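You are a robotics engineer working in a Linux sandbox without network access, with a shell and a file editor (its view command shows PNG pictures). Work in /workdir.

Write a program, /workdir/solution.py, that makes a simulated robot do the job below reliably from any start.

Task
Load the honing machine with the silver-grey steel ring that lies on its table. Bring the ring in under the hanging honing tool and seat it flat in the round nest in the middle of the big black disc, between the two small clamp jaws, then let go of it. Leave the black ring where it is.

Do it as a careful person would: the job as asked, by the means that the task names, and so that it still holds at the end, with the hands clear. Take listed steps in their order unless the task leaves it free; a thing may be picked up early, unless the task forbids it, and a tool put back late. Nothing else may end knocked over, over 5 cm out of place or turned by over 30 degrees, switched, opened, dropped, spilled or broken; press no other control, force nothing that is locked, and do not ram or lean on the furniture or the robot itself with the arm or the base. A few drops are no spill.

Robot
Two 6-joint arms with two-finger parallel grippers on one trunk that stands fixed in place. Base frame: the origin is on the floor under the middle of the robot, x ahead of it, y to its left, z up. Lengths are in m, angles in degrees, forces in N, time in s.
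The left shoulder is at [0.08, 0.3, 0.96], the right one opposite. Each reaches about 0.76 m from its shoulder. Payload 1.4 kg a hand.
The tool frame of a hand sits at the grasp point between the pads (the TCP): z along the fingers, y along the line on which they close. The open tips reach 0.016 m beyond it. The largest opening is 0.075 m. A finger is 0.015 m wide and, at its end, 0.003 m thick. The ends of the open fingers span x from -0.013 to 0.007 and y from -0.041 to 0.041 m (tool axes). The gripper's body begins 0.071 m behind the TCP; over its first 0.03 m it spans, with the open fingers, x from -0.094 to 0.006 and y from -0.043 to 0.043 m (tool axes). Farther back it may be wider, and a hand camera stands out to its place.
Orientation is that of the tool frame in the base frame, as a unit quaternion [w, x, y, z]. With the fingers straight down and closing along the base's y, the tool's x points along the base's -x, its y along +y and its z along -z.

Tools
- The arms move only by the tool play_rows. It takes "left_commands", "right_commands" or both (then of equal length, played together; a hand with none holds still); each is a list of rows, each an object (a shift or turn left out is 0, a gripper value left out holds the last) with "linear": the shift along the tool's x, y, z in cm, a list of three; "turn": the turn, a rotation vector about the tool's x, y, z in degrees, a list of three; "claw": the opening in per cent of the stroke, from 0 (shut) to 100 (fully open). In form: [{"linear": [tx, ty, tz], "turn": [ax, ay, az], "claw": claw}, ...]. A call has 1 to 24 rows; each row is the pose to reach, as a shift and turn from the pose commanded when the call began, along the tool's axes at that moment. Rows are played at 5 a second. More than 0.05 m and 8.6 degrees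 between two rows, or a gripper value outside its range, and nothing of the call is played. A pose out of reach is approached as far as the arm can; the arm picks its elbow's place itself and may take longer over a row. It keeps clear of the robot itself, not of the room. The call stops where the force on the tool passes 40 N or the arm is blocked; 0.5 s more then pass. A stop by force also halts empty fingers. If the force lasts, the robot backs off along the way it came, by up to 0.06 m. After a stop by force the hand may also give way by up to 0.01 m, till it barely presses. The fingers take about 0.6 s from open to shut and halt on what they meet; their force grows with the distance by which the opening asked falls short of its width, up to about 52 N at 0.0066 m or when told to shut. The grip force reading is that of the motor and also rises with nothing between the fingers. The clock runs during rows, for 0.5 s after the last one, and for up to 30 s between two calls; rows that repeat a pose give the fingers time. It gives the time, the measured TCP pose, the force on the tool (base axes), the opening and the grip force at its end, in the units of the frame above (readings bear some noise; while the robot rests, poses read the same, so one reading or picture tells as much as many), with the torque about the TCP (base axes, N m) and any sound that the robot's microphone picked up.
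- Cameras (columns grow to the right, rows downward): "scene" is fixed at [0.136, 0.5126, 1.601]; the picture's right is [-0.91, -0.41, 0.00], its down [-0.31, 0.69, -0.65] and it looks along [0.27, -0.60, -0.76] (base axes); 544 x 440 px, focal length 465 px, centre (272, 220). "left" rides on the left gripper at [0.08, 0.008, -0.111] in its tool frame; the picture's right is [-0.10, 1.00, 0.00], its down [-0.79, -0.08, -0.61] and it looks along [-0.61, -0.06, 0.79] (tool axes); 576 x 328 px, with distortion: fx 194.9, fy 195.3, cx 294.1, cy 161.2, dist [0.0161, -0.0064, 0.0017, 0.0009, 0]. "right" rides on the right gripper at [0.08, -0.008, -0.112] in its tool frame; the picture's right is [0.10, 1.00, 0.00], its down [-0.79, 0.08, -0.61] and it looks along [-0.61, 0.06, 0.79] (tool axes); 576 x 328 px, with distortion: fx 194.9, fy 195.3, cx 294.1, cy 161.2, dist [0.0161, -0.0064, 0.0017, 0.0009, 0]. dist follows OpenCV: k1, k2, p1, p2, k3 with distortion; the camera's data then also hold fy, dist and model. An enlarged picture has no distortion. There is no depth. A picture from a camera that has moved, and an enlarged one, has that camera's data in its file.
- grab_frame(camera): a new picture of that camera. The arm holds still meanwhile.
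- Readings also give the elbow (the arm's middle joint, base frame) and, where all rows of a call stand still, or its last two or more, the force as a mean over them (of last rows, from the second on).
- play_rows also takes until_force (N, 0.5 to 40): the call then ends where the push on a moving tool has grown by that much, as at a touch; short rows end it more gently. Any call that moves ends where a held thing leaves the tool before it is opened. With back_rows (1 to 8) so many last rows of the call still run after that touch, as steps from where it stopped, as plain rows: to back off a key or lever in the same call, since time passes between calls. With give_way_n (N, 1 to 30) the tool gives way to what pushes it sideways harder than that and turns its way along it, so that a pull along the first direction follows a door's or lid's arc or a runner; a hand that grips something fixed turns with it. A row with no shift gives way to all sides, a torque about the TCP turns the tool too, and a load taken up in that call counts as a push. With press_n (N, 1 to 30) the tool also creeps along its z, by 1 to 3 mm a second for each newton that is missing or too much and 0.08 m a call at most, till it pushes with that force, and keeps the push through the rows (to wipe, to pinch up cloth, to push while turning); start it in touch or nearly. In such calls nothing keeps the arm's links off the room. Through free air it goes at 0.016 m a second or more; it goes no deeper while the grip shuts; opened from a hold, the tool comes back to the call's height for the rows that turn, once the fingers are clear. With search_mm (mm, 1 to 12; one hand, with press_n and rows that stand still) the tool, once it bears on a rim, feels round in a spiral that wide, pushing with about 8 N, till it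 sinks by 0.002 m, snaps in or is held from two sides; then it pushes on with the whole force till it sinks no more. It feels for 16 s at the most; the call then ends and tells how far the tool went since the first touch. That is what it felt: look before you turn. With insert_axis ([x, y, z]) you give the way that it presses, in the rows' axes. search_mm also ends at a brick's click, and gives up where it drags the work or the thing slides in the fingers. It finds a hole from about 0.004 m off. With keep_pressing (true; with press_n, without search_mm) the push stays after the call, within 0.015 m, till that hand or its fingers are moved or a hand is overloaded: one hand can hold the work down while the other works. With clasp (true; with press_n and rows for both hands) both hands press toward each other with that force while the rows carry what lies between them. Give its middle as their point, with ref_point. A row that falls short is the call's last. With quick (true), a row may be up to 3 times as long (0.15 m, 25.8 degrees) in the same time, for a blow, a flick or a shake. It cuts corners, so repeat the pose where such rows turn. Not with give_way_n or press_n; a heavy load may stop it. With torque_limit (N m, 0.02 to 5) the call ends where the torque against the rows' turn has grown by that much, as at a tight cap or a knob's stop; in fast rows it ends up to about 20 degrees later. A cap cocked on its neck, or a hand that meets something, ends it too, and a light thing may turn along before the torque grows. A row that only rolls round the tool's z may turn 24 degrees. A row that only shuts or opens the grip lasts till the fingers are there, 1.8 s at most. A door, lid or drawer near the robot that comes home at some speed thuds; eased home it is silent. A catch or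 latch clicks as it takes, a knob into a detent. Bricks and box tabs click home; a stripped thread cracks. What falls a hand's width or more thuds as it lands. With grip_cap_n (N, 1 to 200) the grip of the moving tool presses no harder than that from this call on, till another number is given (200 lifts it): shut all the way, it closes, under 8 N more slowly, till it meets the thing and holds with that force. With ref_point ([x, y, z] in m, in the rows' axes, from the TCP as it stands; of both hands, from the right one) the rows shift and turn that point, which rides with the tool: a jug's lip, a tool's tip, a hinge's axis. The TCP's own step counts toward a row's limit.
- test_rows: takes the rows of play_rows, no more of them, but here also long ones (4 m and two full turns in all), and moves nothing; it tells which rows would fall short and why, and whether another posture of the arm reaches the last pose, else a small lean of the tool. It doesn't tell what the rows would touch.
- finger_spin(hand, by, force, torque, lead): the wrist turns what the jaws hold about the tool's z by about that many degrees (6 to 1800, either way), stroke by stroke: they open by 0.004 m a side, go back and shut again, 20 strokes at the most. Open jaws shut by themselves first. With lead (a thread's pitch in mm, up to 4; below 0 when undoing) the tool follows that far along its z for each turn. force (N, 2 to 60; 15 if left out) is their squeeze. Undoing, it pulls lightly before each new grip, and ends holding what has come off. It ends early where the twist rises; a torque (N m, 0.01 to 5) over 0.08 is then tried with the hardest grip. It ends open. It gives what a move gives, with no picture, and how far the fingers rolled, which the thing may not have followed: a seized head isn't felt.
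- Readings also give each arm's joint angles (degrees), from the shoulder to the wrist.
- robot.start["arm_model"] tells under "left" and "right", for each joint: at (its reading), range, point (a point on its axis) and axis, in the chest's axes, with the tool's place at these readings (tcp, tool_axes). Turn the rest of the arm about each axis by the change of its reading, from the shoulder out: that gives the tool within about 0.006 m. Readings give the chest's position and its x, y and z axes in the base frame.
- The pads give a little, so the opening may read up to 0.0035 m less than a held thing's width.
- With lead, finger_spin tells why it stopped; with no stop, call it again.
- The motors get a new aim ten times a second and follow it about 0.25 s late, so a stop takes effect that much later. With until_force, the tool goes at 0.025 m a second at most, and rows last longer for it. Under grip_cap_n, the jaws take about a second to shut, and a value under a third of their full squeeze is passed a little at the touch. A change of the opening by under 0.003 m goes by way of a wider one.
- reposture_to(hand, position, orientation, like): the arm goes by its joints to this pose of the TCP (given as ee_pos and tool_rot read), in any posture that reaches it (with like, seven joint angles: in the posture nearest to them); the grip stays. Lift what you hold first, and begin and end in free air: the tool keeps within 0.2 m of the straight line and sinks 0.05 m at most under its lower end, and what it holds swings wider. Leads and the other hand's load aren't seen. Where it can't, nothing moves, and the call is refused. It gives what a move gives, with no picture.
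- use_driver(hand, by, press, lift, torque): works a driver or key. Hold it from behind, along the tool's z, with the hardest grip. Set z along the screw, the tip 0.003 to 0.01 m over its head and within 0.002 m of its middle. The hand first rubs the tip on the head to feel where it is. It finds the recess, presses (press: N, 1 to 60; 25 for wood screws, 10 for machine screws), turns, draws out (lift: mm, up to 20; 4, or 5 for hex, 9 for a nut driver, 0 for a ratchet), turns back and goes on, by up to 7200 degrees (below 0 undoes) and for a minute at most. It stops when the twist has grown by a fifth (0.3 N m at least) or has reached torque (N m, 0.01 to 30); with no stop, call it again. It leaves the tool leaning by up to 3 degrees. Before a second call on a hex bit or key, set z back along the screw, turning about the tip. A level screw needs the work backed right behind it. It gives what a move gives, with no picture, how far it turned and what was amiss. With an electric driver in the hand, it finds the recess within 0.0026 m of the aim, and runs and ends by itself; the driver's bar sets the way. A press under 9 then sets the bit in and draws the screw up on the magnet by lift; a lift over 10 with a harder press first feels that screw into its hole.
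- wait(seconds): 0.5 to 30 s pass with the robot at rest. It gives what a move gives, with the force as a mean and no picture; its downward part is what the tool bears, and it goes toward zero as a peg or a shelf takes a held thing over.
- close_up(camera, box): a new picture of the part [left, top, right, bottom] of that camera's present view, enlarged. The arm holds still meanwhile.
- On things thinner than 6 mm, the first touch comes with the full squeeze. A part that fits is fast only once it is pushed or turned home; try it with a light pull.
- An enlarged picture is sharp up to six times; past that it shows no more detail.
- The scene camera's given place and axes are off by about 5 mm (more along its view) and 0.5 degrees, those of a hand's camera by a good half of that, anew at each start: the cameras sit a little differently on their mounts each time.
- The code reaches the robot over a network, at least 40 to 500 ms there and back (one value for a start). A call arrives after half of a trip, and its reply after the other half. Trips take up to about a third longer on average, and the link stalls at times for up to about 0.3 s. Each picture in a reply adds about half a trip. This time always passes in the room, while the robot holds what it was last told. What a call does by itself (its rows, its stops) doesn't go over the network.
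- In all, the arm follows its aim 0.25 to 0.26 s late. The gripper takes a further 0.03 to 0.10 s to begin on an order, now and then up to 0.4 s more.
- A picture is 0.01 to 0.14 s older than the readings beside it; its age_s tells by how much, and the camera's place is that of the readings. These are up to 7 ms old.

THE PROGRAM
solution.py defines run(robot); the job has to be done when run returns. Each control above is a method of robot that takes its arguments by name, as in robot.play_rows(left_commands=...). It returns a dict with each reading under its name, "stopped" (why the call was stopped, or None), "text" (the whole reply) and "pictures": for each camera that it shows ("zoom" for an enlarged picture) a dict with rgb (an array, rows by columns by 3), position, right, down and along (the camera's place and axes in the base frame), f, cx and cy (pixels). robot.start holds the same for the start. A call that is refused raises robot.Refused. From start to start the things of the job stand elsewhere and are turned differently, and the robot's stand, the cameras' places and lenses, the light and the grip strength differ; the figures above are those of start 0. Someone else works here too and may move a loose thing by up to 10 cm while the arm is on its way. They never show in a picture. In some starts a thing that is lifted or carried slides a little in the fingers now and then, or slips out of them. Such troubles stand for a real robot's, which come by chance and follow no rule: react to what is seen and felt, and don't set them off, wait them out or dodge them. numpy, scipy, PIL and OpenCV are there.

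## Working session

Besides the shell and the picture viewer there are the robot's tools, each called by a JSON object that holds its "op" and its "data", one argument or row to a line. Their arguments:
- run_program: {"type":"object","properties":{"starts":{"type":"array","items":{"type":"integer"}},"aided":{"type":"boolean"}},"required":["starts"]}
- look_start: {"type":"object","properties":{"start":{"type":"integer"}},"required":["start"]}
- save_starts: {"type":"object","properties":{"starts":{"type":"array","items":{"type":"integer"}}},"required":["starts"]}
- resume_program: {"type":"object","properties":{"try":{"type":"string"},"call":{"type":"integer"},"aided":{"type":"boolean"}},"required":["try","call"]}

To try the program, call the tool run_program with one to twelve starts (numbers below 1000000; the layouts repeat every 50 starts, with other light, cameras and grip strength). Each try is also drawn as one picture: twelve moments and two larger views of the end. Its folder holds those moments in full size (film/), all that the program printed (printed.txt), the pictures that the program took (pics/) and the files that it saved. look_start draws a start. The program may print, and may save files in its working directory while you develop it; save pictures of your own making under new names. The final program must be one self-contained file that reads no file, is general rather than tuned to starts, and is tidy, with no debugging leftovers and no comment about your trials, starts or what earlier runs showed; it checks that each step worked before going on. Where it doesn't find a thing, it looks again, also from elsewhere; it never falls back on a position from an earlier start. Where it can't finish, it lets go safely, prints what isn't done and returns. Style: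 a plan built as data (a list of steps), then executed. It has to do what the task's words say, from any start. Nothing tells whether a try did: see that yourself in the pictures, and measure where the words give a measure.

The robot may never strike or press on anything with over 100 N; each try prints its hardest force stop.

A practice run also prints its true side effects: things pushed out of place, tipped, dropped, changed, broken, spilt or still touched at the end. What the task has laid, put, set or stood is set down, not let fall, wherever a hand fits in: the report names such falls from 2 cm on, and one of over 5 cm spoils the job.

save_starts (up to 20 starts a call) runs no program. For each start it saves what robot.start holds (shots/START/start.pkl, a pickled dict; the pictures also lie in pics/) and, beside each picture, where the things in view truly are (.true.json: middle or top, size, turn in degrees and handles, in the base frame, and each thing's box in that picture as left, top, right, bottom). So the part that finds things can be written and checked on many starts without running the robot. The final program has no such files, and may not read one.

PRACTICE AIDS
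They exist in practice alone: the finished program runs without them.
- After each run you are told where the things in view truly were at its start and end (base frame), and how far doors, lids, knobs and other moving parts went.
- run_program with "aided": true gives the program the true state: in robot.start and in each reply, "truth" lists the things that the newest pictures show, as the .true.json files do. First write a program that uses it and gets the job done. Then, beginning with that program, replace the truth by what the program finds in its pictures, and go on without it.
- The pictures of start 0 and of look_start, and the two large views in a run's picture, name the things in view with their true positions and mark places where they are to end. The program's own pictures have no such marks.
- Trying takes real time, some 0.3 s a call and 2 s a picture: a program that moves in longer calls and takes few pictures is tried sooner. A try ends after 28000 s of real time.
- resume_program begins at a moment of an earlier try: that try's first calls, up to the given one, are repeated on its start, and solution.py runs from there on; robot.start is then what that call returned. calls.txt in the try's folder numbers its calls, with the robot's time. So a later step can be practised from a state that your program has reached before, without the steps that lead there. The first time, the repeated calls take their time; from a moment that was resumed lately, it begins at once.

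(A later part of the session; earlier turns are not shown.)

{"op": "run_program", "data": {
  "starts": [0,5,16],
  "aided": true
}}

```text
start 0: the program ran to its end; ended at 98 s after 78 calls; force stops 0; side effects: raw ring is still touched; picture: runs/009_start0/film.png
truly, at the start (base frame, m): raw ring middle [0.416, -0.12, 0.871], turned -159.0 degrees; honing nest top [0.63, -0.03, 0.89], turned -90.0 degrees; master ring middle [0.46, 0.12, 0.871], turned -90.0 degrees; clamp jaw middle [0.63, -0.099, 0.909], slid to -0.0 (shut 0.0, open 0.022); clamp jaw middle [0.63, 0.039, 0.909], slid to -0.0 (shut 0.0, open 0.022)
truly, at the end (base frame, m): raw ring middle [0.634, -0.029, 0.919], turned -170.0 degrees; honing nest top [0.63, -0.03, 0.89], turned -90.0 degrees; clamp jaw middle [0.63, -0.099, 0.909], slid to -0.0 (shut 0.0, open 0.022); clamp jaw middle [0.63, 0.039, 0.909], slid to -0.0 (shut 0.0, open 0.022); master ring middle [0.46, 0.12, 0.871], turned -90.0 degrees; honing mandrel middle [0.63, -0.03, 1.196], turned to 0.0 degrees (shut 0.0, open 360.0)
truly, parts that move: clamp jaw slides from 0 (shut) to 22 (open) mm: -0 at the start, -0 to -0 on the way, -0 at the end; honing mandrel turns from 0 (shut) to 360 (open) degrees: 0 at the start, 0 to 0 on the way, 0 at the end
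] tip [ 1.5 -0.6 11.4] [-0.  61.3  0.3] TRUE ring [ 3.  1. 30.] tilt 1
    #69 t87.5 miss [2.  0.7 6.8] [-0.  -1.   0.2] hand [-8.4 -0.1 45.8] [ 5.2 62.2  0.6] lag [-0.3  1.1  0.8  0.3 -0.2  0.4] elb 72.5 w 59.3 L1.0 TRUE ring [ 2.  1. 23.] tilt 1
      fit RING sup 0.58 moved [ 0.3 -0.2  0.6] turned [ 0.3 -0.5  0. ] in-machine [ 2.   1.3 22.6]
      fit NEST sup 0.68 moved [ 0.4 -0.2 -0.6] turned [ 0.1  0.  -0. ] in-machine [ 0.4 -0.2 -0.6]
    SEEN ring [ 1.6  1.6 23.2] tilt [-1.4 -0.7] tip [ 1.4 -0.3 10.8] [-0.  60.8  0. ] TRUE ring [ 2.  1. 23.] tilt 1
    #71 t89.1 miss [2.5 0.1 8.4] [ 0.3 -1.  -0.1] hand [-7.8 -0.1 47. ] [ 4.9 61.6  0.6] lag [-0.3  1.4  0.2  0.5 -0.1  0.3] elb 71.1 w 59.3 L1.0 TRUE ring [ 3.  1. 23.] tilt 1
      fit RING sup 0.61 moved [-0.1 -0.1 -0.3] turned [ 0. -0. -0.] in-machine [ 2.2  1.2 23.3]
      fit NEST sup 0.70 moved [-0.1 -0.1 -0.2] turned [-0.  0.  0.] in-machine [-0.1 -0.1 -0.2]
    SEEN ring [ 2.4  1.3 23.6] tilt [-0.8 -0.7] tip [ 1.5 -0.2 11.1] [-0.  60.7  0. ] TRUE ring [ 3.  1. 23.] tilt 1
    #73 t90.7 miss [ 1.  -0.3  4.5] [ 0.1 -0.3  0.1] hand [-8.8 -1.  43.3] [ 5.1 61.   0.2] lag [-0.1  1.7  1.   0.3  0.3 -0.3] elb 71.3 w 59.3 L1.0 TRUE ring [ 2.  0. 20.] tilt 0
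      fit RING sup 0.61 moved [ 0.2 -0.1  0. ] turned [ 0.  0. -0.] in-machine [ 1.3  0.1 19.7]
      fit NEST sup 0.67 moved [ 0.   0.  -0.3] turned [-0.  0. -0.] in-machine [ 0.   0.  -0.3]
    SEEN ring [ 1.2  0.  20. ] tilt [-0.3 -0.3] tip [ 1.3 -0.1 11.1] [-0.  60.8 -0. ] TRUE ring [ 2.  0. 20.] tilt 0
== lower the ring into the nest t 90.7 call 74
    #75 t93.5 miss [ 5.1  1.4 11.3] [ 0.1 -1.8  0.1] hand [-6.2  2.4 33.1] [ 5.1 62.4  0.7] lag [ 0.   2.1  1.8  0.1  0.2 -0.2] elb 73.1 w 59.3 L1.0 TRUE ring [ 5.  1. 10.] tilt 1
    #76 t95.5 miss [ 1.3 -1.7 -2.2] [-0.4 -0.7 -0.1] hand [-4.2  1.4 31. ] [ 5.  63.2  0.5] lag [-0.2  1.6  0.7  1.6 -0.4  0.2] elb 74.1 w 59.3 L0.0 TRUE ring [ 7.  2. 10.] tilt 3
      fit RING sup 0.63 moved [-0.1  0.1  0.4] turned [-0.1  0.4 -0. ] in-machine [6.6 2.7 8.1]
      fit NEST sup 0.66 moved [-0.3  0.8 -2. ] turned [-0.3  0.4 -0. ] in-machine [-0.3  0.8 -2. ]
    SEEN ring [ 6.8  1.8 10.2] tilt [-2.4 -1. ] tip [ 1.3 -0.2 10.7] [-0.  61.2 -0. ] TRUE ring [ 7.  2. 10.] tilt 3
    #78 t97.7 miss [2.9 1.4 7. ] [-0.  -0.6  0. ] hand [-8.2  1.3 45.4] [ 5.  61.8  0.2] lag [ 0.1 -0.7  0.6 -0.  -0.4  0.2] elb 70.5 w 59.3 L1.0 TRUE ring [ 4.  1. 18.] tilt 0
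lower the ring into the nest: the ring has not gone into the nest

start 5: the program ran to its end; ended at 104 s after 82 calls; force stops 0; side effects: none; picture: runs/009_start5/film.png
truly, at the start (base frame, m): raw ring middle [0.472, -0.062, 0.871], turned 150.0 degrees; honing nest top [0.68, 0.02, 0.89], turned -90.0 degrees; master ring middle [0.479, 0.137, 0.871], turned -90.0 degrees; clamp jaw middle [0.68, 0.089, 0.909], slid to -0.0 (shut 0.0, open 0.022); clamp jaw middle [0.68, -0.049, 0.909], slid to -0.0 (shut 0.0, open 0.022)
truly, at the end (base frame, m): raw ring middle [0.681, 0.019, 0.901], turned 178.0 degrees; honing nest top [0.68, 0.02, 0.89], turned -90.0 degrees; master ring middle [0.479, 0.137, 0.871], turned -90.0 degrees; clamp jaw middle [0.68, 0.089, 0.909], slid to -0.0 (shut 0.0, open 0.022); clamp jaw middle [0.68, -0.049, 0.909], slid to -0.0 (shut 0.0, open 0.022); honing mandrel middle [0.68, 0.02, 1.196], turned to 3.1 degrees (shut 0.0, open 360.0)
truly, parts that move: clamp jaw slides from 0 (shut) to 22 (open) mm: -0 at the start, -0 to -0 on the way, -0 at the end; honing mandrel turns from 0 (shut) to 360 (open) degrees: 0 at the start, 0 to 3.1 on the way, 3.1 at the end
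  3.3] [-0.2 -0.3  0.2] hand [-6.1 -1.3 41.3] [-4.7 61.5 -0.6] lag [ 0.   1.8 -0.2  1.3 -0.1  0. ] elb 55.3 w 59.5 L1.0 TRUE ring [ 1. -2. 18.] tilt 0
      fit RING sup 0.63 moved [ 0.4 -0.2 -0. ] turned [-0.2  0.2 -0. ] in-machine [ 1.4 -1.8 18.1]
      fit NEST sup 0.71 moved [ 0.1  0.5 -0.2] turned [-0. -0.  0.] in-machine [ 0.1  0.5 -0.1]
    SEEN ring [ 1.2 -2.3 18.2] tilt [-0.   0.5] tip [ 4.  -0.4 10.8] [ 0.  61.5 -0.1] TRUE ring [ 1. -2. 18.] tilt 0
    #72 t88.0 miss [ 0.9  1.6 -4.4] [-0.2 -0.2  0.2] hand [-6.1  1.9 33.9] [-4.7 61.6 -0.3] lag [ 0.   0.5  0.1  1.2  0.4 -0.4] elb 57.0 w 59.5 L1.0 TRUE ring [ 0. -1.  9.] tilt 0
      fit RING sup 0.63 moved [-1.1  0.3 -0.2] turned [ 0.2  0.8 -0.1] in-machine [ 0.3  1.9 10.6]
      fit NEST sup 0.65 moved [0.8 3.3 1.2] turned [-0.  -0.1  0. ] in-machine [0.8 3.2 1.6]
    SEEN ring [-0.5 -1.3  9. ] tilt [ 0.7 -0. ] tip [ 5.  -0.5 11. ] [-0.  62.3 -0.2] TRUE ring [ 0. -1.  9.] tilt 0
== lower the ring into the nest t 88.0 call 73
    #74 t90.1 miss [ 0.4 -1.3  3.7] [ 0.1 -0.  -0. ] hand [-6.8 -1.7 24.8] [-4.9 62.4 -0.1] lag [ 0.1  0.8  1.2 -0.6  0.3 -0.3] elb 59.2 w 59.5 L1.0 TRUE ring [ 2. -1.  2.] tilt 1
    #75 t92.2 miss [-1.5 -0.6 -4.6] [ 0.2  0.5 -0.2] hand [-8.5 -1.1 20.3] [-5.1 61.9  0.2] lag [0.1 0.6 0.1 0.1 0.3 0.1] elb 59.5 w 59.5 L0.0 TRUE ring [ 1. -1.  1.] tilt 1
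      fit RING sup 0.66 moved [ 0.9 -0.3  0.2] turned [-0.  -0.1  0. ] in-machine [-1.  -1.3 -2.9]
      fit NEST sup 0.71 moved [-1.7 -1.1 -3.5] turned [ 0.2  0.3 -0. ] in-machine [-1.8 -0.7 -3.6]
    SEEN ring [ 0.8 -0.6  0.7] tilt [-0.1 -0.3] tip [ 4.1 -0.3 10.8] [-0.  62.2 -0.2] TRUE ring [ 1. -1.  1.] tilt 1
== let go t 92.2 call 76
    #78 t96.5 miss [-0.1 -0.4 -5.5] [-0.2  0.6  0.1] hand [-36.    2.9  48.9] [-4.8 61.5  0. ] lag [ 0.2 -1.1  0.6 -0.8  0.4  0.1] elb 69.9 w 68.5 L0.0 TRUE ring [ 1. -1.  0.] tilt 0
== check the seat t 98.1 call 79
    #80 t100.1 miss [1. 1. 3.] [ 0.2 -0.7 -0.1] hand [-98.2   8.6  83. ] [-5.  50.7 -0.1] lag [ 0.3 -0.6 -1.1  1.4 -0.2  0.6] elb 71.9 w 74.9 L0.0 TRUE ring [ 1. -1.  0.] tilt 0
      fit NEST sup 0.73 moved [ 1.2 -5.7  2.6] turned [ 0.1  0.3 -0. ] in-machine [ 1.2 -5.9  1.9]
      fit RING sup 0.76 moved [-0.5 -0.5  0.4] turned [-0.1 -0.5  0.1] in-machine [-0.5 -0.5  0.4]
== withdraw t 100.1 call 81
    #82 t103.5 miss [-4.  -2.  -3.5] [-0.2  1.1  0.3] hand [-253.6   22.2  116.7] [-4.5 39.   0.4] lag [ 0.1 -0.7  0.   0.4  0.1  0. ] elb 89.8 w 74.9 L0.0 TRUE ring [ 1. -1.  0.] tilt 0

start 16: the program ran to its end; ended at 61 s after 41 calls; force stops 0; side effects: none; picture: runs/009_start16/film.png
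truly, at the start (base frame, m): raw ring middle [0.525, -0.048, 0.871], turned -160.0 degrees; honing nest top [0.73, 0.02, 0.89], turned -90.0 degrees; master ring middle [0.56, 0.165, 0.871], turned -90.0 degrees; clamp jaw middle [0.73, 0.089, 0.909], slid to -0.0 (shut 0.0, open 0.022); clamp jaw middle [0.73, -0.049, 0.909], slid to -0.0 (shut 0.0, open 0.022)
truly, at the end (base frame, m): raw ring middle [0.732, 0.02, 0.901], turned -152.0 degrees; honing nest top [0.73, 0.02, 0.89], turned -90.0 degrees; master ring middle [0.56, 0.165, 0.871], turned -90.0 degrees; clamp jaw middle [0.73, 0.089, 0.909], slid to -0.0 (shut 0.0, open 0.022); clamp jaw middle [0.73, -0.049, 0.909], slid to -0.0 (shut 0.0, open 0.022); honing mandrel middle [0.73, 0.02, 1.196], turned to 0.0 degrees (shut 0.0, open 360.0)
truly, parts that move: clamp jaw slides from 0 (shut) to 22 (open) mm: -0 at the start, -0 to -0 on the way, -0 at the end; honing mandrel turns from 0 (shut) to 360 (open) degrees: 0 at the start, 0 to 0 on the way, 0 at the end
 11.5] [ 0.1 -1.8 -0.3] hand [-8.6  2.  48.4] [-18.4  64.8   0.2] lag [-0.1  1.8 -1.1  1.8 -0.1  0.4] elb 22.7 w 59.1 L1.0 TRUE ring [ 1. -5. 25.] tilt 1
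      fit RING sup 0.66 moved [-0.3 -0.2 -3. ] turned [0.3 0.4 0. ] in-machine [ 2.  -1.6 23.9]
      fit NEST sup 0.65 moved [ 1.5  3.  -0.9] turned [-0.1 -0.  -0. ] in-machine [ 1.5  2.9 -1. ]
    SEEN ring [ 0.5 -4.5 24.9] tilt [ 0.6 -0.4] tip [ 0.8  0.2 12.7] [ 0.  65.5  0.1] TRUE ring [ 1. -5. 25.] tilt 1
    #31 t45.3 miss [-0.8 -0.9 -7.8] [-0.   0.5 -0. ] hand [-11.4   2.7  32. ] [-18.2  63.    0.1] lag [-0.3  2.5 -3.9  3.1 -0.3  0.4] elb 24.8 w 59.1 L1.0 TRUE ring [ 0. -1.  7.] tilt 3
      fit RING sup 0.62 moved [ 0.2 -0.1 -0.1] turned [-0.5  0.2  0. ] in-machine [-1.3 -0.7  7.1]
      fit NEST sup 0.63 moved [-0.3 -0.3  0.1] turned [-0.1 -0.2 -0. ] in-machine [-0.3 -0.3  0.2]
    SEEN ring [-1.  -0.4  6.9] tilt [ 2.7 -0.4] tip [ 0.6  0.1 12.8] [ 0.  65.5  0.6] TRUE ring [ 0. -1.  7.] tilt 3
== lower the ring into the nest t 45.3 call 32
    #33 t47.3 miss [0.8 1.1 2.6] [-0.2 -0.4  0.1] hand [-9.   4.  25.4] [-18.   63.9   0.3] lag [-0.1  0.6 -0.5  0.7  0.5 -0.4] elb 30.6 w 59.1 L1.0 TRUE ring [2. 0. 1.] tilt 1
    #34 t49.4 miss [-0.9 -2.7 -2.7] [ 0.   0.7 -0.3] hand [-11.    1.9  22.8] [-18.3  63.2   0.4] lag [-0.1  0.   0.7 -0.7  0.5 -0.3] elb 28.8 w 59.1 L0.0 TRUE ring [2. 1. 1.] tilt 1
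      fit RING sup 0.67 moved [ 0.8 -0.  -0.2] turned [1.2 0.1 0. ] in-machine [-0.1 -1.5 -2.3]
      fit NEST sup 0.67 moved [-1.6 -2.2 -3. ] turned [0.2 0.3 0. ] in-machine [-1.7 -2.2 -2.9]
    SEEN ring [1.6 0.7 0.6] tilt [ 2.1 -1.5] tip [-0.3  0.1 13. ] [ 0.  66.  -0.5] TRUE ring [2. 1. 1.] tilt 1
== let go t 49.4 call 35
    #37 t54.0 miss [ 0.1  0.  -6. ] [ 0.1  0.4 -0.1] hand [-38.   13.5  50.7] [-18.3  63.2   0.5] lag [ 0.2 -1.2  0.5 -0.4  0.3  0.4] elb 50.9 w 68.3 L0.0 TRUE ring [2. 0. 0.] tilt 0
== check the seat t 55.6 call 38
    #39 t57.7 miss [-0.7 -0.2 -3.8] [0.1 0.4 0. ] hand [-93.2  30.2  79.7] [-18.1  47.6   0.1] lag [ 0.2  0.2 -0.8  0.5 -0.3  0.3] elb 38.6 w 74.8 L0.0 TRUE ring [2. 0. 0.] tilt 0
      fit NEST sup 0.73 moved [ 0.1 -2.9 -0.2] turned [-0.4  0.3 -0. ] in-machine [ 0.1 -3.  -0.1]
      fit RING sup 0.66 moved [1.7 0.4 0.2] turned [-0.2 -0.6 -0. ] in-machine [1.7 0.4 0.1]
== withdraw t 57.7 call 40
    #41 t61.1 miss [-3.3 -1.8 -4.2] [0.  0.5 0.1] hand [-237.4   76.1  124.5] [-18.1  37.6   0.1] lag [-0.1 -0.3 -0.9  1.   0.   0. ] elb 76.2 w 74.8 L0.0 TRUE ring [2. 0. 0.] tilt 0
```

```bash
cd /workdir; cut -c1-200 runs/009_start0/printed.txt | grep -v "      fit" | head -90
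```

```text
== find the nest t 0.0 call 0
== choose the arm t 0.0 call 1
== look over the table t 0.0 call 2
    #3 t2.9 miss [-0.5  0.3  0.3] [-0.   0.1  0.1] hand [-226.3 -271.6   91.5] [ 0.1 -0.3  0.4] lag [ 0.1  0.1 -0.6  0.4 -0.1  0.1] elb 74.7 w 75.1 L0.0 TRUE ring [-214.  -90.  -30.] tilt 0
    #4 t6.1 miss [-0.3 -0.3 -0.4] [ 0.4 -0.2  0.1] hand [-279.5  -40.4  101.2] [ 8.3 37.6  0.5] lag [ 0.5  0.6  0.4 -0.4  0.8  0.4] elb 107.2 w 75.1 L0.0 TRUE ring [-214.  -90.  -30.] tilt 0
      brightness 26 white 165 at [-172.8  147.9  -31.3]
      brightness 95 white 165 at [-214.3  -95.3  -30.5]
      brightness 101 white 165 at [121.1 -70.4 -19.8]
      brightness 83 white 165 at [102.  -68.1 -15.1]
== line up with the ring t 6.1 call 6
    #7 t10.3 miss [0.2 1.1 1.1] [-0.2 -0.2 -0.1] hand [-242.6 -103.3   53.1] [16.2 62.5  0.2] lag [-0.3 -0.3  0.6 -0.5 -0.4 -0.1] elb 143.1 w 75.1 L0.0 TRUE ring [-214.  -90.  -30.] tilt 0
    #9 t12.1 miss [-1.1 -0.9 -4.1] [ 0.1  0.3 -0.3] hand [-227.8 -101.1   23.2] [16.  61.9  0.4] lag [-0.3  0.3  0.2 -0.  -0.5 -0.4] elb 144.3 w 75.1 L0.0 TRUE ring [-214.  -90.  -30.] tilt 0
    grip [16.3 61.   0. ] [ 1.9  0.6 11.5]
== grip the ring t 12.1 call 10
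    #11 t14.2 miss [-2.5 -0.6 -4.4] [-0.1  0.7  0.5] hand [-223.7  -99.5  -12.1] [16.7 61.5  0.1] lag [-0.   0.4  0.3 -0.7  0.  -0.1] elb 146.9 w 75.1 L0.0 TRUE ring [-214.  -90.  -30.] tilt 0
    #12 t15.6 miss [1.7 0.3 2.6] [ 0.  -0.5 -0.2] hand [-220.6  -97.1   -4.9] [16.1 62.8  0.5] lag [ 0.  -0.5 -0.5 -0.4 -0.   0.1] elb 146.4 w 75.1 L0.0 TRUE ring [-214.  -90.  -30.] tilt 0
    #13 t16.9 miss [-0.1 -0.2 -0.8] [0.1 0.2 0.1] hand [-221.9  -98.2   -8.4] [16.4 62.1  0.4] lag [-0.1  0.2  0.2  0.4 -0.  -0.2] elb 146.5 w 75.1 L0.0 TRUE ring [-214.  -90.  -30.] tilt 0
== lift the ring t 18.7 call 14
    #15 t20.7 miss [ 0.8 -0.5  1. ] [ 0.1 -0.4 -0.1] hand [-221.5  -98.    -7.5] [16.3 62.4  0.5] lag [-0.   0.3  0.3  0.6 -0.   0.1] elb 146.5 w 59.3 L0.9 TRUE ring [-214.  -91.  -30.] tilt 0
    #16 t23.1 miss [3.5 0.9 7.7] [ 0.3 -1.1 -0. ] hand [-219.1  -95.8   56.6] [16.3 63.4  1. ] lag [ 0.1 -0.1  0.2  0.4  0.3  0.1] elb 138.7 w 59.3 L1.0 TRUE ring [-208.  -87.   33.] tilt 1
    #17 t24.4 miss [ 3.8 -1.   5.4] [-0.1 -1.1 -0.1] hand [-217.8  -97.3   54.3] [16.2 63.5  0.6] lag [ 0.   0.8  1.2  0.1  0.3 -0.1] elb 139.0 w 59.3 L1.0 TRUE ring [-208.  -87.   31.] tilt 1
    #18 t25.8 miss [-0.8  0.5 -1.5] [-0.2  0.2  0.1] hand [-222.4  -97.8   47.2] [16.5 62.2  0.3] lag [0.1 0.7 0.8 0.9 0.1 0.4] elb 139.8 w 59.3 L1.0 TRUE ring [-212.  -90.   24.] tilt 0
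== check the hold t 25.8 call 18
    held tip [-0.  -0.3 11. ] [-0.  61.4 -0.2] merit 8.5 seat [0.  0.  5.1]
== bring the ring before the nest t 25.8 call 19
    #20 t29.9 miss [0.9 0.6 7.6] [ 0.3 -0.9 -0.1] hand [-85.9  -7.2  57.2] [ 5.  62.1  0.5] lag [ 0.1  1.4 -0.3  0.9  0.3  0.2] elb 94.0 w 59.3 L1.0 TRUE ring [-75.   0.  25.] tilt 0
    #21 t31.3 miss [-0.3 -1.7  0.6] [-0.1  0.1 -0. ] hand [-85.5  -9.6  50.1] [ 5.  61.3 -0.3] lag [ 0.   1.5  0.4  0.4  0.2 -0.2] elb 94.0 w 59.3 L1.0 TRUE ring [-76.  -1.  18.] tilt 1
    SEEN ring [-75.5  -2.6  17.7] tilt [0.2 1.1] tip [ 0.7  0.1 10.9] [ 0.  61.   0.1] TRUE ring [-76.  -1.  18.] tilt 1
    held tip [ 0.7  0.1 10.9] [ 0.  61.   0.1] merit 8.5 seat [0. 0. 5.]
== centre the ring over the nest t 31.3 call 22
    #23 t35.0 miss [2.5 0.8 4.6] [ 0.  -0.6 -0. ] hand [-8.9  0.8 54.1] [ 5.  61.5  0.3] lag [-0.3  1.4  0.2  0.5 -0.6 -0.4] elb 69.3 w 59.3 L1.0 TRUE ring [ 2.  5. 28.] tilt 0
    SEEN ring [ 1.2  5.1 27.8] tilt [-0.1 -0.2] tip [ 1.   0.  10.7] [ 0.  61.2  0.1] TRUE ring [ 2.  5. 28.] tilt 0
    #25 t36.8 miss [2.9 0.9 3.7] [ 0.1 -0.5  0.2] hand [-8.2  1.  42.1] [ 5.2 61.6  0.4] lag [-0.3  0.3  1.4 -0.6 -0.3 -0.4] elb 71.8 w 59.3 L1.0 TRUE ring [ 3.  2. 18.] tilt 0
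    SEEN ring [ 1.8  1.8 18.6] tilt [-0.5 -0.4] tip [ 1.7 -0.1 10.6] [ 0.  60.9  0.1] TRUE ring [ 3.  2. 18.] tilt 0
    #27 t38.4 miss [-2.4 -0.7 -2.8] [-0.3  0.5 -0. ] hand [-11.4  -2.5  35.3] [ 5.  60.6 -0.4] lag [-0.2  0.6  1.   0.4  0.   0.2] elb 72.4 w 59.3 L1.0 TRUE ring [-1. -2. 12.] tilt 1
    SEEN ring [-1.5 -1.9 12.3] tilt [0.3 0.5] tip [ 1.1 -0.2 10.8] [ 0. 61.  0.] TRUE ring [-1. -2. 12.] tilt 1
    #29 t40.0 miss [1.9 1.6 3. ] [ 0.2 -0.6  0.2] hand [-9.2  1.1 41.4] [ 5.2 61.5  0.4] lag [-0.   0.7  0.   0.1 -0.1  0.2] elb 71.8 w 59.3 L1.0 TRUE ring [ 2.  1. 18.] tilt 0
    SEEN ring [ 1.5  1.4 17.8] tilt [-0.5 -0.5] tip [ 1.2 -0.1 10.8] [ 0.  60.9  0. ] TRUE ring [ 2.  1. 18.] tilt 0
    #31 t41.6 miss [0.2 1.4 1.3] [ 0.  -0.1  0.2] hand [-10.6   0.3  39.7] [ 5.1 61.   0.1] lag [0.1 0.8 0.4 0.6 0.3 0.2] elb 71.8 w 59.3 L1.0 TRUE ring [ 1.  0. 16.] tilt 0
    SEEN ring [ 0.4  0.1 16.4] tilt [-0.1 -0.1] tip [ 1.2 -0.2 11.1] [ 0. 61. -0.] TRUE ring [ 1.  0. 16.] tilt 0
== lower the ring into the nest t 41.6 call 32
    #33 t44.0 miss [ 2.5  0.8 11.3] [ 0.2 -1.   0. ] hand [-8.5  0.5 33. ] [ 5.  61.8  0.6] lag [ 0.1  1.5  1.5 -1.1  0.3  0.1] elb 73.3 w 59.3 L1.0 TRUE ring [ 2.  1. 10.] tilt 1
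    #34 t46.0 miss [ 0.6 -0.7 -2.4] [-0.4 -0.6  0. ] hand [-7.5  0.1 30.6] [ 5.1 62.5  0.4] lag [ 0.   1.4  0.7  0.5 -0.4  0.5] elb 74.1 w 59.3 L0.0 TRUE ring [ 3.  2. 10.] tilt 2
    SEEN ring [3.1 1.8 9.8] tilt [-1.1 -0.7] tip [ 0.9  0.  10.5] [-0.  61.6 -0.1] TRUE ring [ 3.  2. 10.] tilt 2
    #36 t48.1 miss [2.5 0.4 6. ] [ 0.1 -0.7 -0.1] hand [-8.6  0.4 44. ] [ 4.9 62.2  0.3] lag [ 0.1 -0.6  0.2  0.5  0.1 -0. ] elb 71.9 w 59.3 L1.0 TRUE ring [ 3.  1. 18.] tilt 0
lower the ring into the nest: the ring has not gone into the nest
== centre the ring over the nest t 48.1 call 36
    #37 t49.5 miss [3.  1.1 9. ] [ 0.2 -1.2  0.2] hand [-8.5  1.2 58.1] [ 5.2 62.7  0.5] lag [ 0.1 -0.2 -0.1  0.9  0.  -0.2] elb 70.6 w 59.3 L1.0 TRUE ring [ 3.  2. 32.] tilt 1
    SEEN ring [ 2.6  2.5 31.9] tilt [-0.8 -0.3] tip [ 1.4 -0.4 11.2] [-0.  61.5  0.1] TRUE ring [ 3.  2. 32.] tilt 1
    #39 t51.5 miss [ 2.1 -1.2  7.8] [ 0.1 -0.9 -0.1] hand [-7.8 -1.6 46.5] [ 4.9 62.3  0.5] lag [-0.1  1.1  1.1 -0.1  0.   0.3] elb 72.5 w 59.3 L1.0 TRUE ring [ 2.  1. 24.] tilt 1
    SEEN ring [ 1.4  1.5 24.3] tilt [-1.3 -0.6] tip [ 1.5 -0.  11. ] [-0. 61.  0.] TRUE ring [ 2.  1. 24.] tilt 1
    #41 t53.1 miss [0.7 0.7 5.5] [-0.1 -0.7 -0. ] hand [-9.6 -0.  44.1] [ 5.  61.7  0.2] lag [-0.3  1.7 -0.3  1.  -0.4  0.3] elb 72.2 w 59.3 L1.0 TRUE ring [ 1.  1. 21.] tilt 1
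    SEEN ring [ 0.3  1.4 20.8] tilt [-0.7 -0.3] tip [ 1.4 -0.2 10.7] [-0. 61. -0.] TRUE ring [ 1.  1. 21.] tilt 1
== lower the ring into the nest t 53.1 call 42
    #43 t55.9 miss [ 2.8  1.2 10.8] [ 0.1 -1.1  0.1] hand [-8.1  1.  32.1] [ 5.1 62.   0.5] lag [-0.4  2.3  1.6 -0.4 -0.4  0. ] elb 73.3 w 59.3 L1.0 TRUE ring [ 2.  2. 10.] tilt 1
    #44 t57.9 miss [ 1.8  0.4 -1.7] [ 0.  -1.   0.2] hand [-6.6  2.2 30.5] [ 5.4 62.9  0.8] lag [-0.4  1.5  0.6  1.6 -0.2 -0.1] elb 74.6 w 59.3 L0.0 TRUE ring [ 5.  3. 10.] tilt 2
    SEEN ring [4.4 3.5 9.8] tilt [-1.6 -1.5] tip [ 1.  -0.4 10.7] [-0.  61.5 -0.2] TRUE ring [ 5.  3. 10.] tilt 2
    #46 t60.1 miss [1.9 1.1 3.9] [-0.  -0.5  0.2] hand [-9.3  0.5 42.1] [ 5.2 62.  -0.1] lag [ 0.1 -0.7  0.   0.4  0.3 -0.3] elb 71.9 w 59.3 L1.0 TRUE ring [ 3.  0. 15.] tilt 0
lower the ring into the nest: the ring has not gone into the nest
== centre the ring over the nest t 60.1 call 46
    #47 t61.5 miss [ 3.  -0.9  9.8] [ 0.  -1.3 -0. ] hand [-7.6 -1.  59. ] [ 5.  62.7  0.3] lag [-0.  -0.2 -0.2  1.1  0.2 -0.1] elb 70.5 w 59.3 L1.0 TRUE ring [ 4.  1. 33.] tilt 1
    SEEN ring [ 3.3  0.5 33. ] tilt [-1.5 -0.2] tip [ 2.  -0.  10.6] [-0. 61.  0.] TRUE ring [ 4.  1. 33.] tilt 1
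    #49 t63.5 miss [ 2.2  0.9 10.9] [ 0.3 -1.3  0.1] hand [-8.   0.7 49.2] [ 5.1 62.1  0.7] lag [-0.1  1.5  0.9  0.2 -0.1  0.2] elb 71.7 w 59.3 L1.0 TRUE ring [ 2.  2. 27.] tilt 1
    SEEN ring [ 1.8  1.9 27.2] tilt [-1.  -0.7] tip [ 1.1 -0.3 10.7] [-0.  61.   0.1] TRUE ring [ 2.  2. 27.] tilt 1
    #51 t65.3 miss [0.  0.  0.3] [ 0.1 -0.2  0.1] hand [-10.2  -1.2  38.5] [ 5.1 61.2  0.3] lag [-0.1  1.7  0.7  0.1  0.4  0. ] elb 72.4 w 59.3 L1.0 TRUE ring [ 0.  0. 15.] tilt 0
    SEEN ring [-0.1  0.2 15.5] tilt [-0.3 -0.2] tip [ 1.3 -0.  10.5] [-0.  60.8  0.1] TRUE ring [ 0.  0. 15.] tilt 0
== lower the ring into the nest t 65.3 call 52
    #53 t67.7 miss [ 3.9  0.6 11.3] [-0.  -1.6  0.1] hand [-7.   1.1 32.5] [ 5.1 62.4  0.6] lag [-0.2  2.2  1.1  0.3  0.3  0.2] elb 73.6 w 59.3 L1.0 TRUE ring [ 4.  2. 10.] tilt 1
    #54 t69.9 miss [-0.3  0.1 -2.1] [-0.1  0.  -0.1] hand [-7.2  1.2 30.4] [ 5.  62.4  0.5] lag [-0.2  1.4  0.9  0.7  0.1 -0. ] elb 73.9 w 59.3 L0.0 TRUE ring [ 4.  2. 10.] tilt 2
    SEEN ring [3.5 2.3 9.8] tilt [-1.2 -1.1] tip [ 1.  -0.3 10.5] [-0.  61.4 -0.1] TRUE ring [ 4.  2. 10.] tilt 2
    #56 t72.0 miss [2.9 1.3 5.7] [-0.1 -0.6  0.2] hand [-8.5  1.1 43.9] [ 5.2 62.  -0. ] lag [ 0.  -0.7  0.3  0.3  0.3 -0.1] elb 71.4 w 59.3 L1.0 TRUE ring [ 3.  1. 17.] tilt 0
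lower the ring into the nest: the ring has not gone into the nest
== centre the ring over the nest t 72.0 call 56
    #57 t73.4 miss [ 2.9 -0.4  8.7] [ 0.1 -1.2 -0.1] hand [-7.8 -0.5 57.8] [ 4.9 62.5  0.4] lag [-0.1 -0.3 -0.2  1.1  0.2  0.4] elb 70.3 w 59.3 L1.0 TRUE ring [ 4.  1. 31.] tilt 1
    SEEN ring [ 3.3  1.2 31.2] tilt [-1.1 -0.1] tip [ 1.3  0.1 11. ] [-0.  61.1  0.1] TRUE ring [ 4.  1. 31.] tilt 1
    #59 t75.5 miss [1.7 0.6 6.3] [ 0.1 -1.   0.1] hand [-8.9  0.3 44.9] [ 5.1 61.9  0.5] lag [-0.2  1.1  0.7  0.3 -0.1  0.4] elb 72.2 w 59.3 L1.0 TRUE ring [ 2.  1. 22.] tilt 1
    SEEN ring [ 1.1  1.4 22.3] tilt [-0.9 -0.6] tip [ 1.3 -0.1 11.2] [-0. 61.  0.] TRUE ring [ 2.  1. 22.] tilt 1
    #61 t77.0 miss [0.8 0.1 4.6] [ 0.1 -0.7  0. ] hand [-9.4 -0.6 43.5] [ 5.  61.6  0.3] lag [-0.2  1.6  0.1  1.   0.4  0.1] elb 72.1 w 59.3 L1.0 TRUE ring [ 2.  1. 20.] tilt 1
    SEEN ring [ 0.9  0.6 20.3] tilt [-0.5 -0.4] tip [ 1.2 -0.2 10.9] [-0.  61.1 -0. ] TRUE ring [ 2.  1. 20.] tilt 1
== lower the ring into the nest t 77.0 call 62
    #63 t79.8 miss [ 3.5  2.  11.2] [-0.  -1.3 -0.1] hand [-8.   2.1 32.8] [ 4.9 62.3  0.4] lag [-0.2  2.1  1.5 -0.2  0.2 -0.3] elb 73.7 w 59.3 L1.0 TRUE ring [ 3.  1. 10.] tilt 1
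    #64 t81.8 miss [-0.2 -0.8 -2.2] [-0.1 -0.  -0.2] hand [-7.8  1.3 30.6] [ 4.8 62.4  0.3] lag [-0.2  1.7  0.8  0.3  0.2 -0.2] elb 74.1 w 59.3 L0.0 TRUE ring [3. 2. 9.] tilt 2
    SEEN ring [3.1 1.8 9.6] tilt [-1.2 -0.8] tip [ 1.1 -0.2 10.8] [-0.  61.5 -0.1] TRUE ring [3. 2. 9.] tilt 2
    #66 t84.0 miss [ 1.7 -0.2  7.3] [ 0.  -0.6  0. ] hand [-8.9 -0.7 45.6] [ 5.  62.   0.2] lag [-0.2 -0.3  0.1  0.1 -0.2 -0.3] elb 71.8 w 59.3 L1.0 TRUE ring [ 2.  1. 19.] tilt 0
lower the ring into the nest: the ring has not gone into the nest
== centre the ring over the nest t 84.0 call 66
    #67 t85.4 miss [ 2.1 -0.4  7.6] [ 0. -1. -0.] hand [-8.5 -0.7 57. ] [ 5.  62.4  0.3] lag [-0.  -0.3 -0.3  0.9  0.3 -0.1] elb 70.6 w 59.3 L1.0 TRUE ring [ 3.  1. 30.] tilt 1
    SEEN ring [ 2.   1.4 30.2] tilt [-0.8  0.2] tip [ 1.5 -0.6 11.4] [-0.  61.3  0.3] TRUE ring [ 3.  1. 30.] tilt 1
    #69 t87.5 miss [2.  0.7 6.8] [-0.  -1.   0.2] hand [-8.4 -0.1 45.8] [ 5.2 62.2  0.6] lag [-0.3  1.1  0.8  0.3 -0.2  0.4] elb 72.5 w 59.3 L1.0 TRUE ring [ 2.  1. 23.] tilt 1
    SEEN ring [ 1.6  1.6 23.2] tilt [-1.4 -0.7] tip [ 1.4 -0.3 10.8] [-0.  60.8  0. ] TRUE ring [ 2.  1. 23.] tilt 1
```

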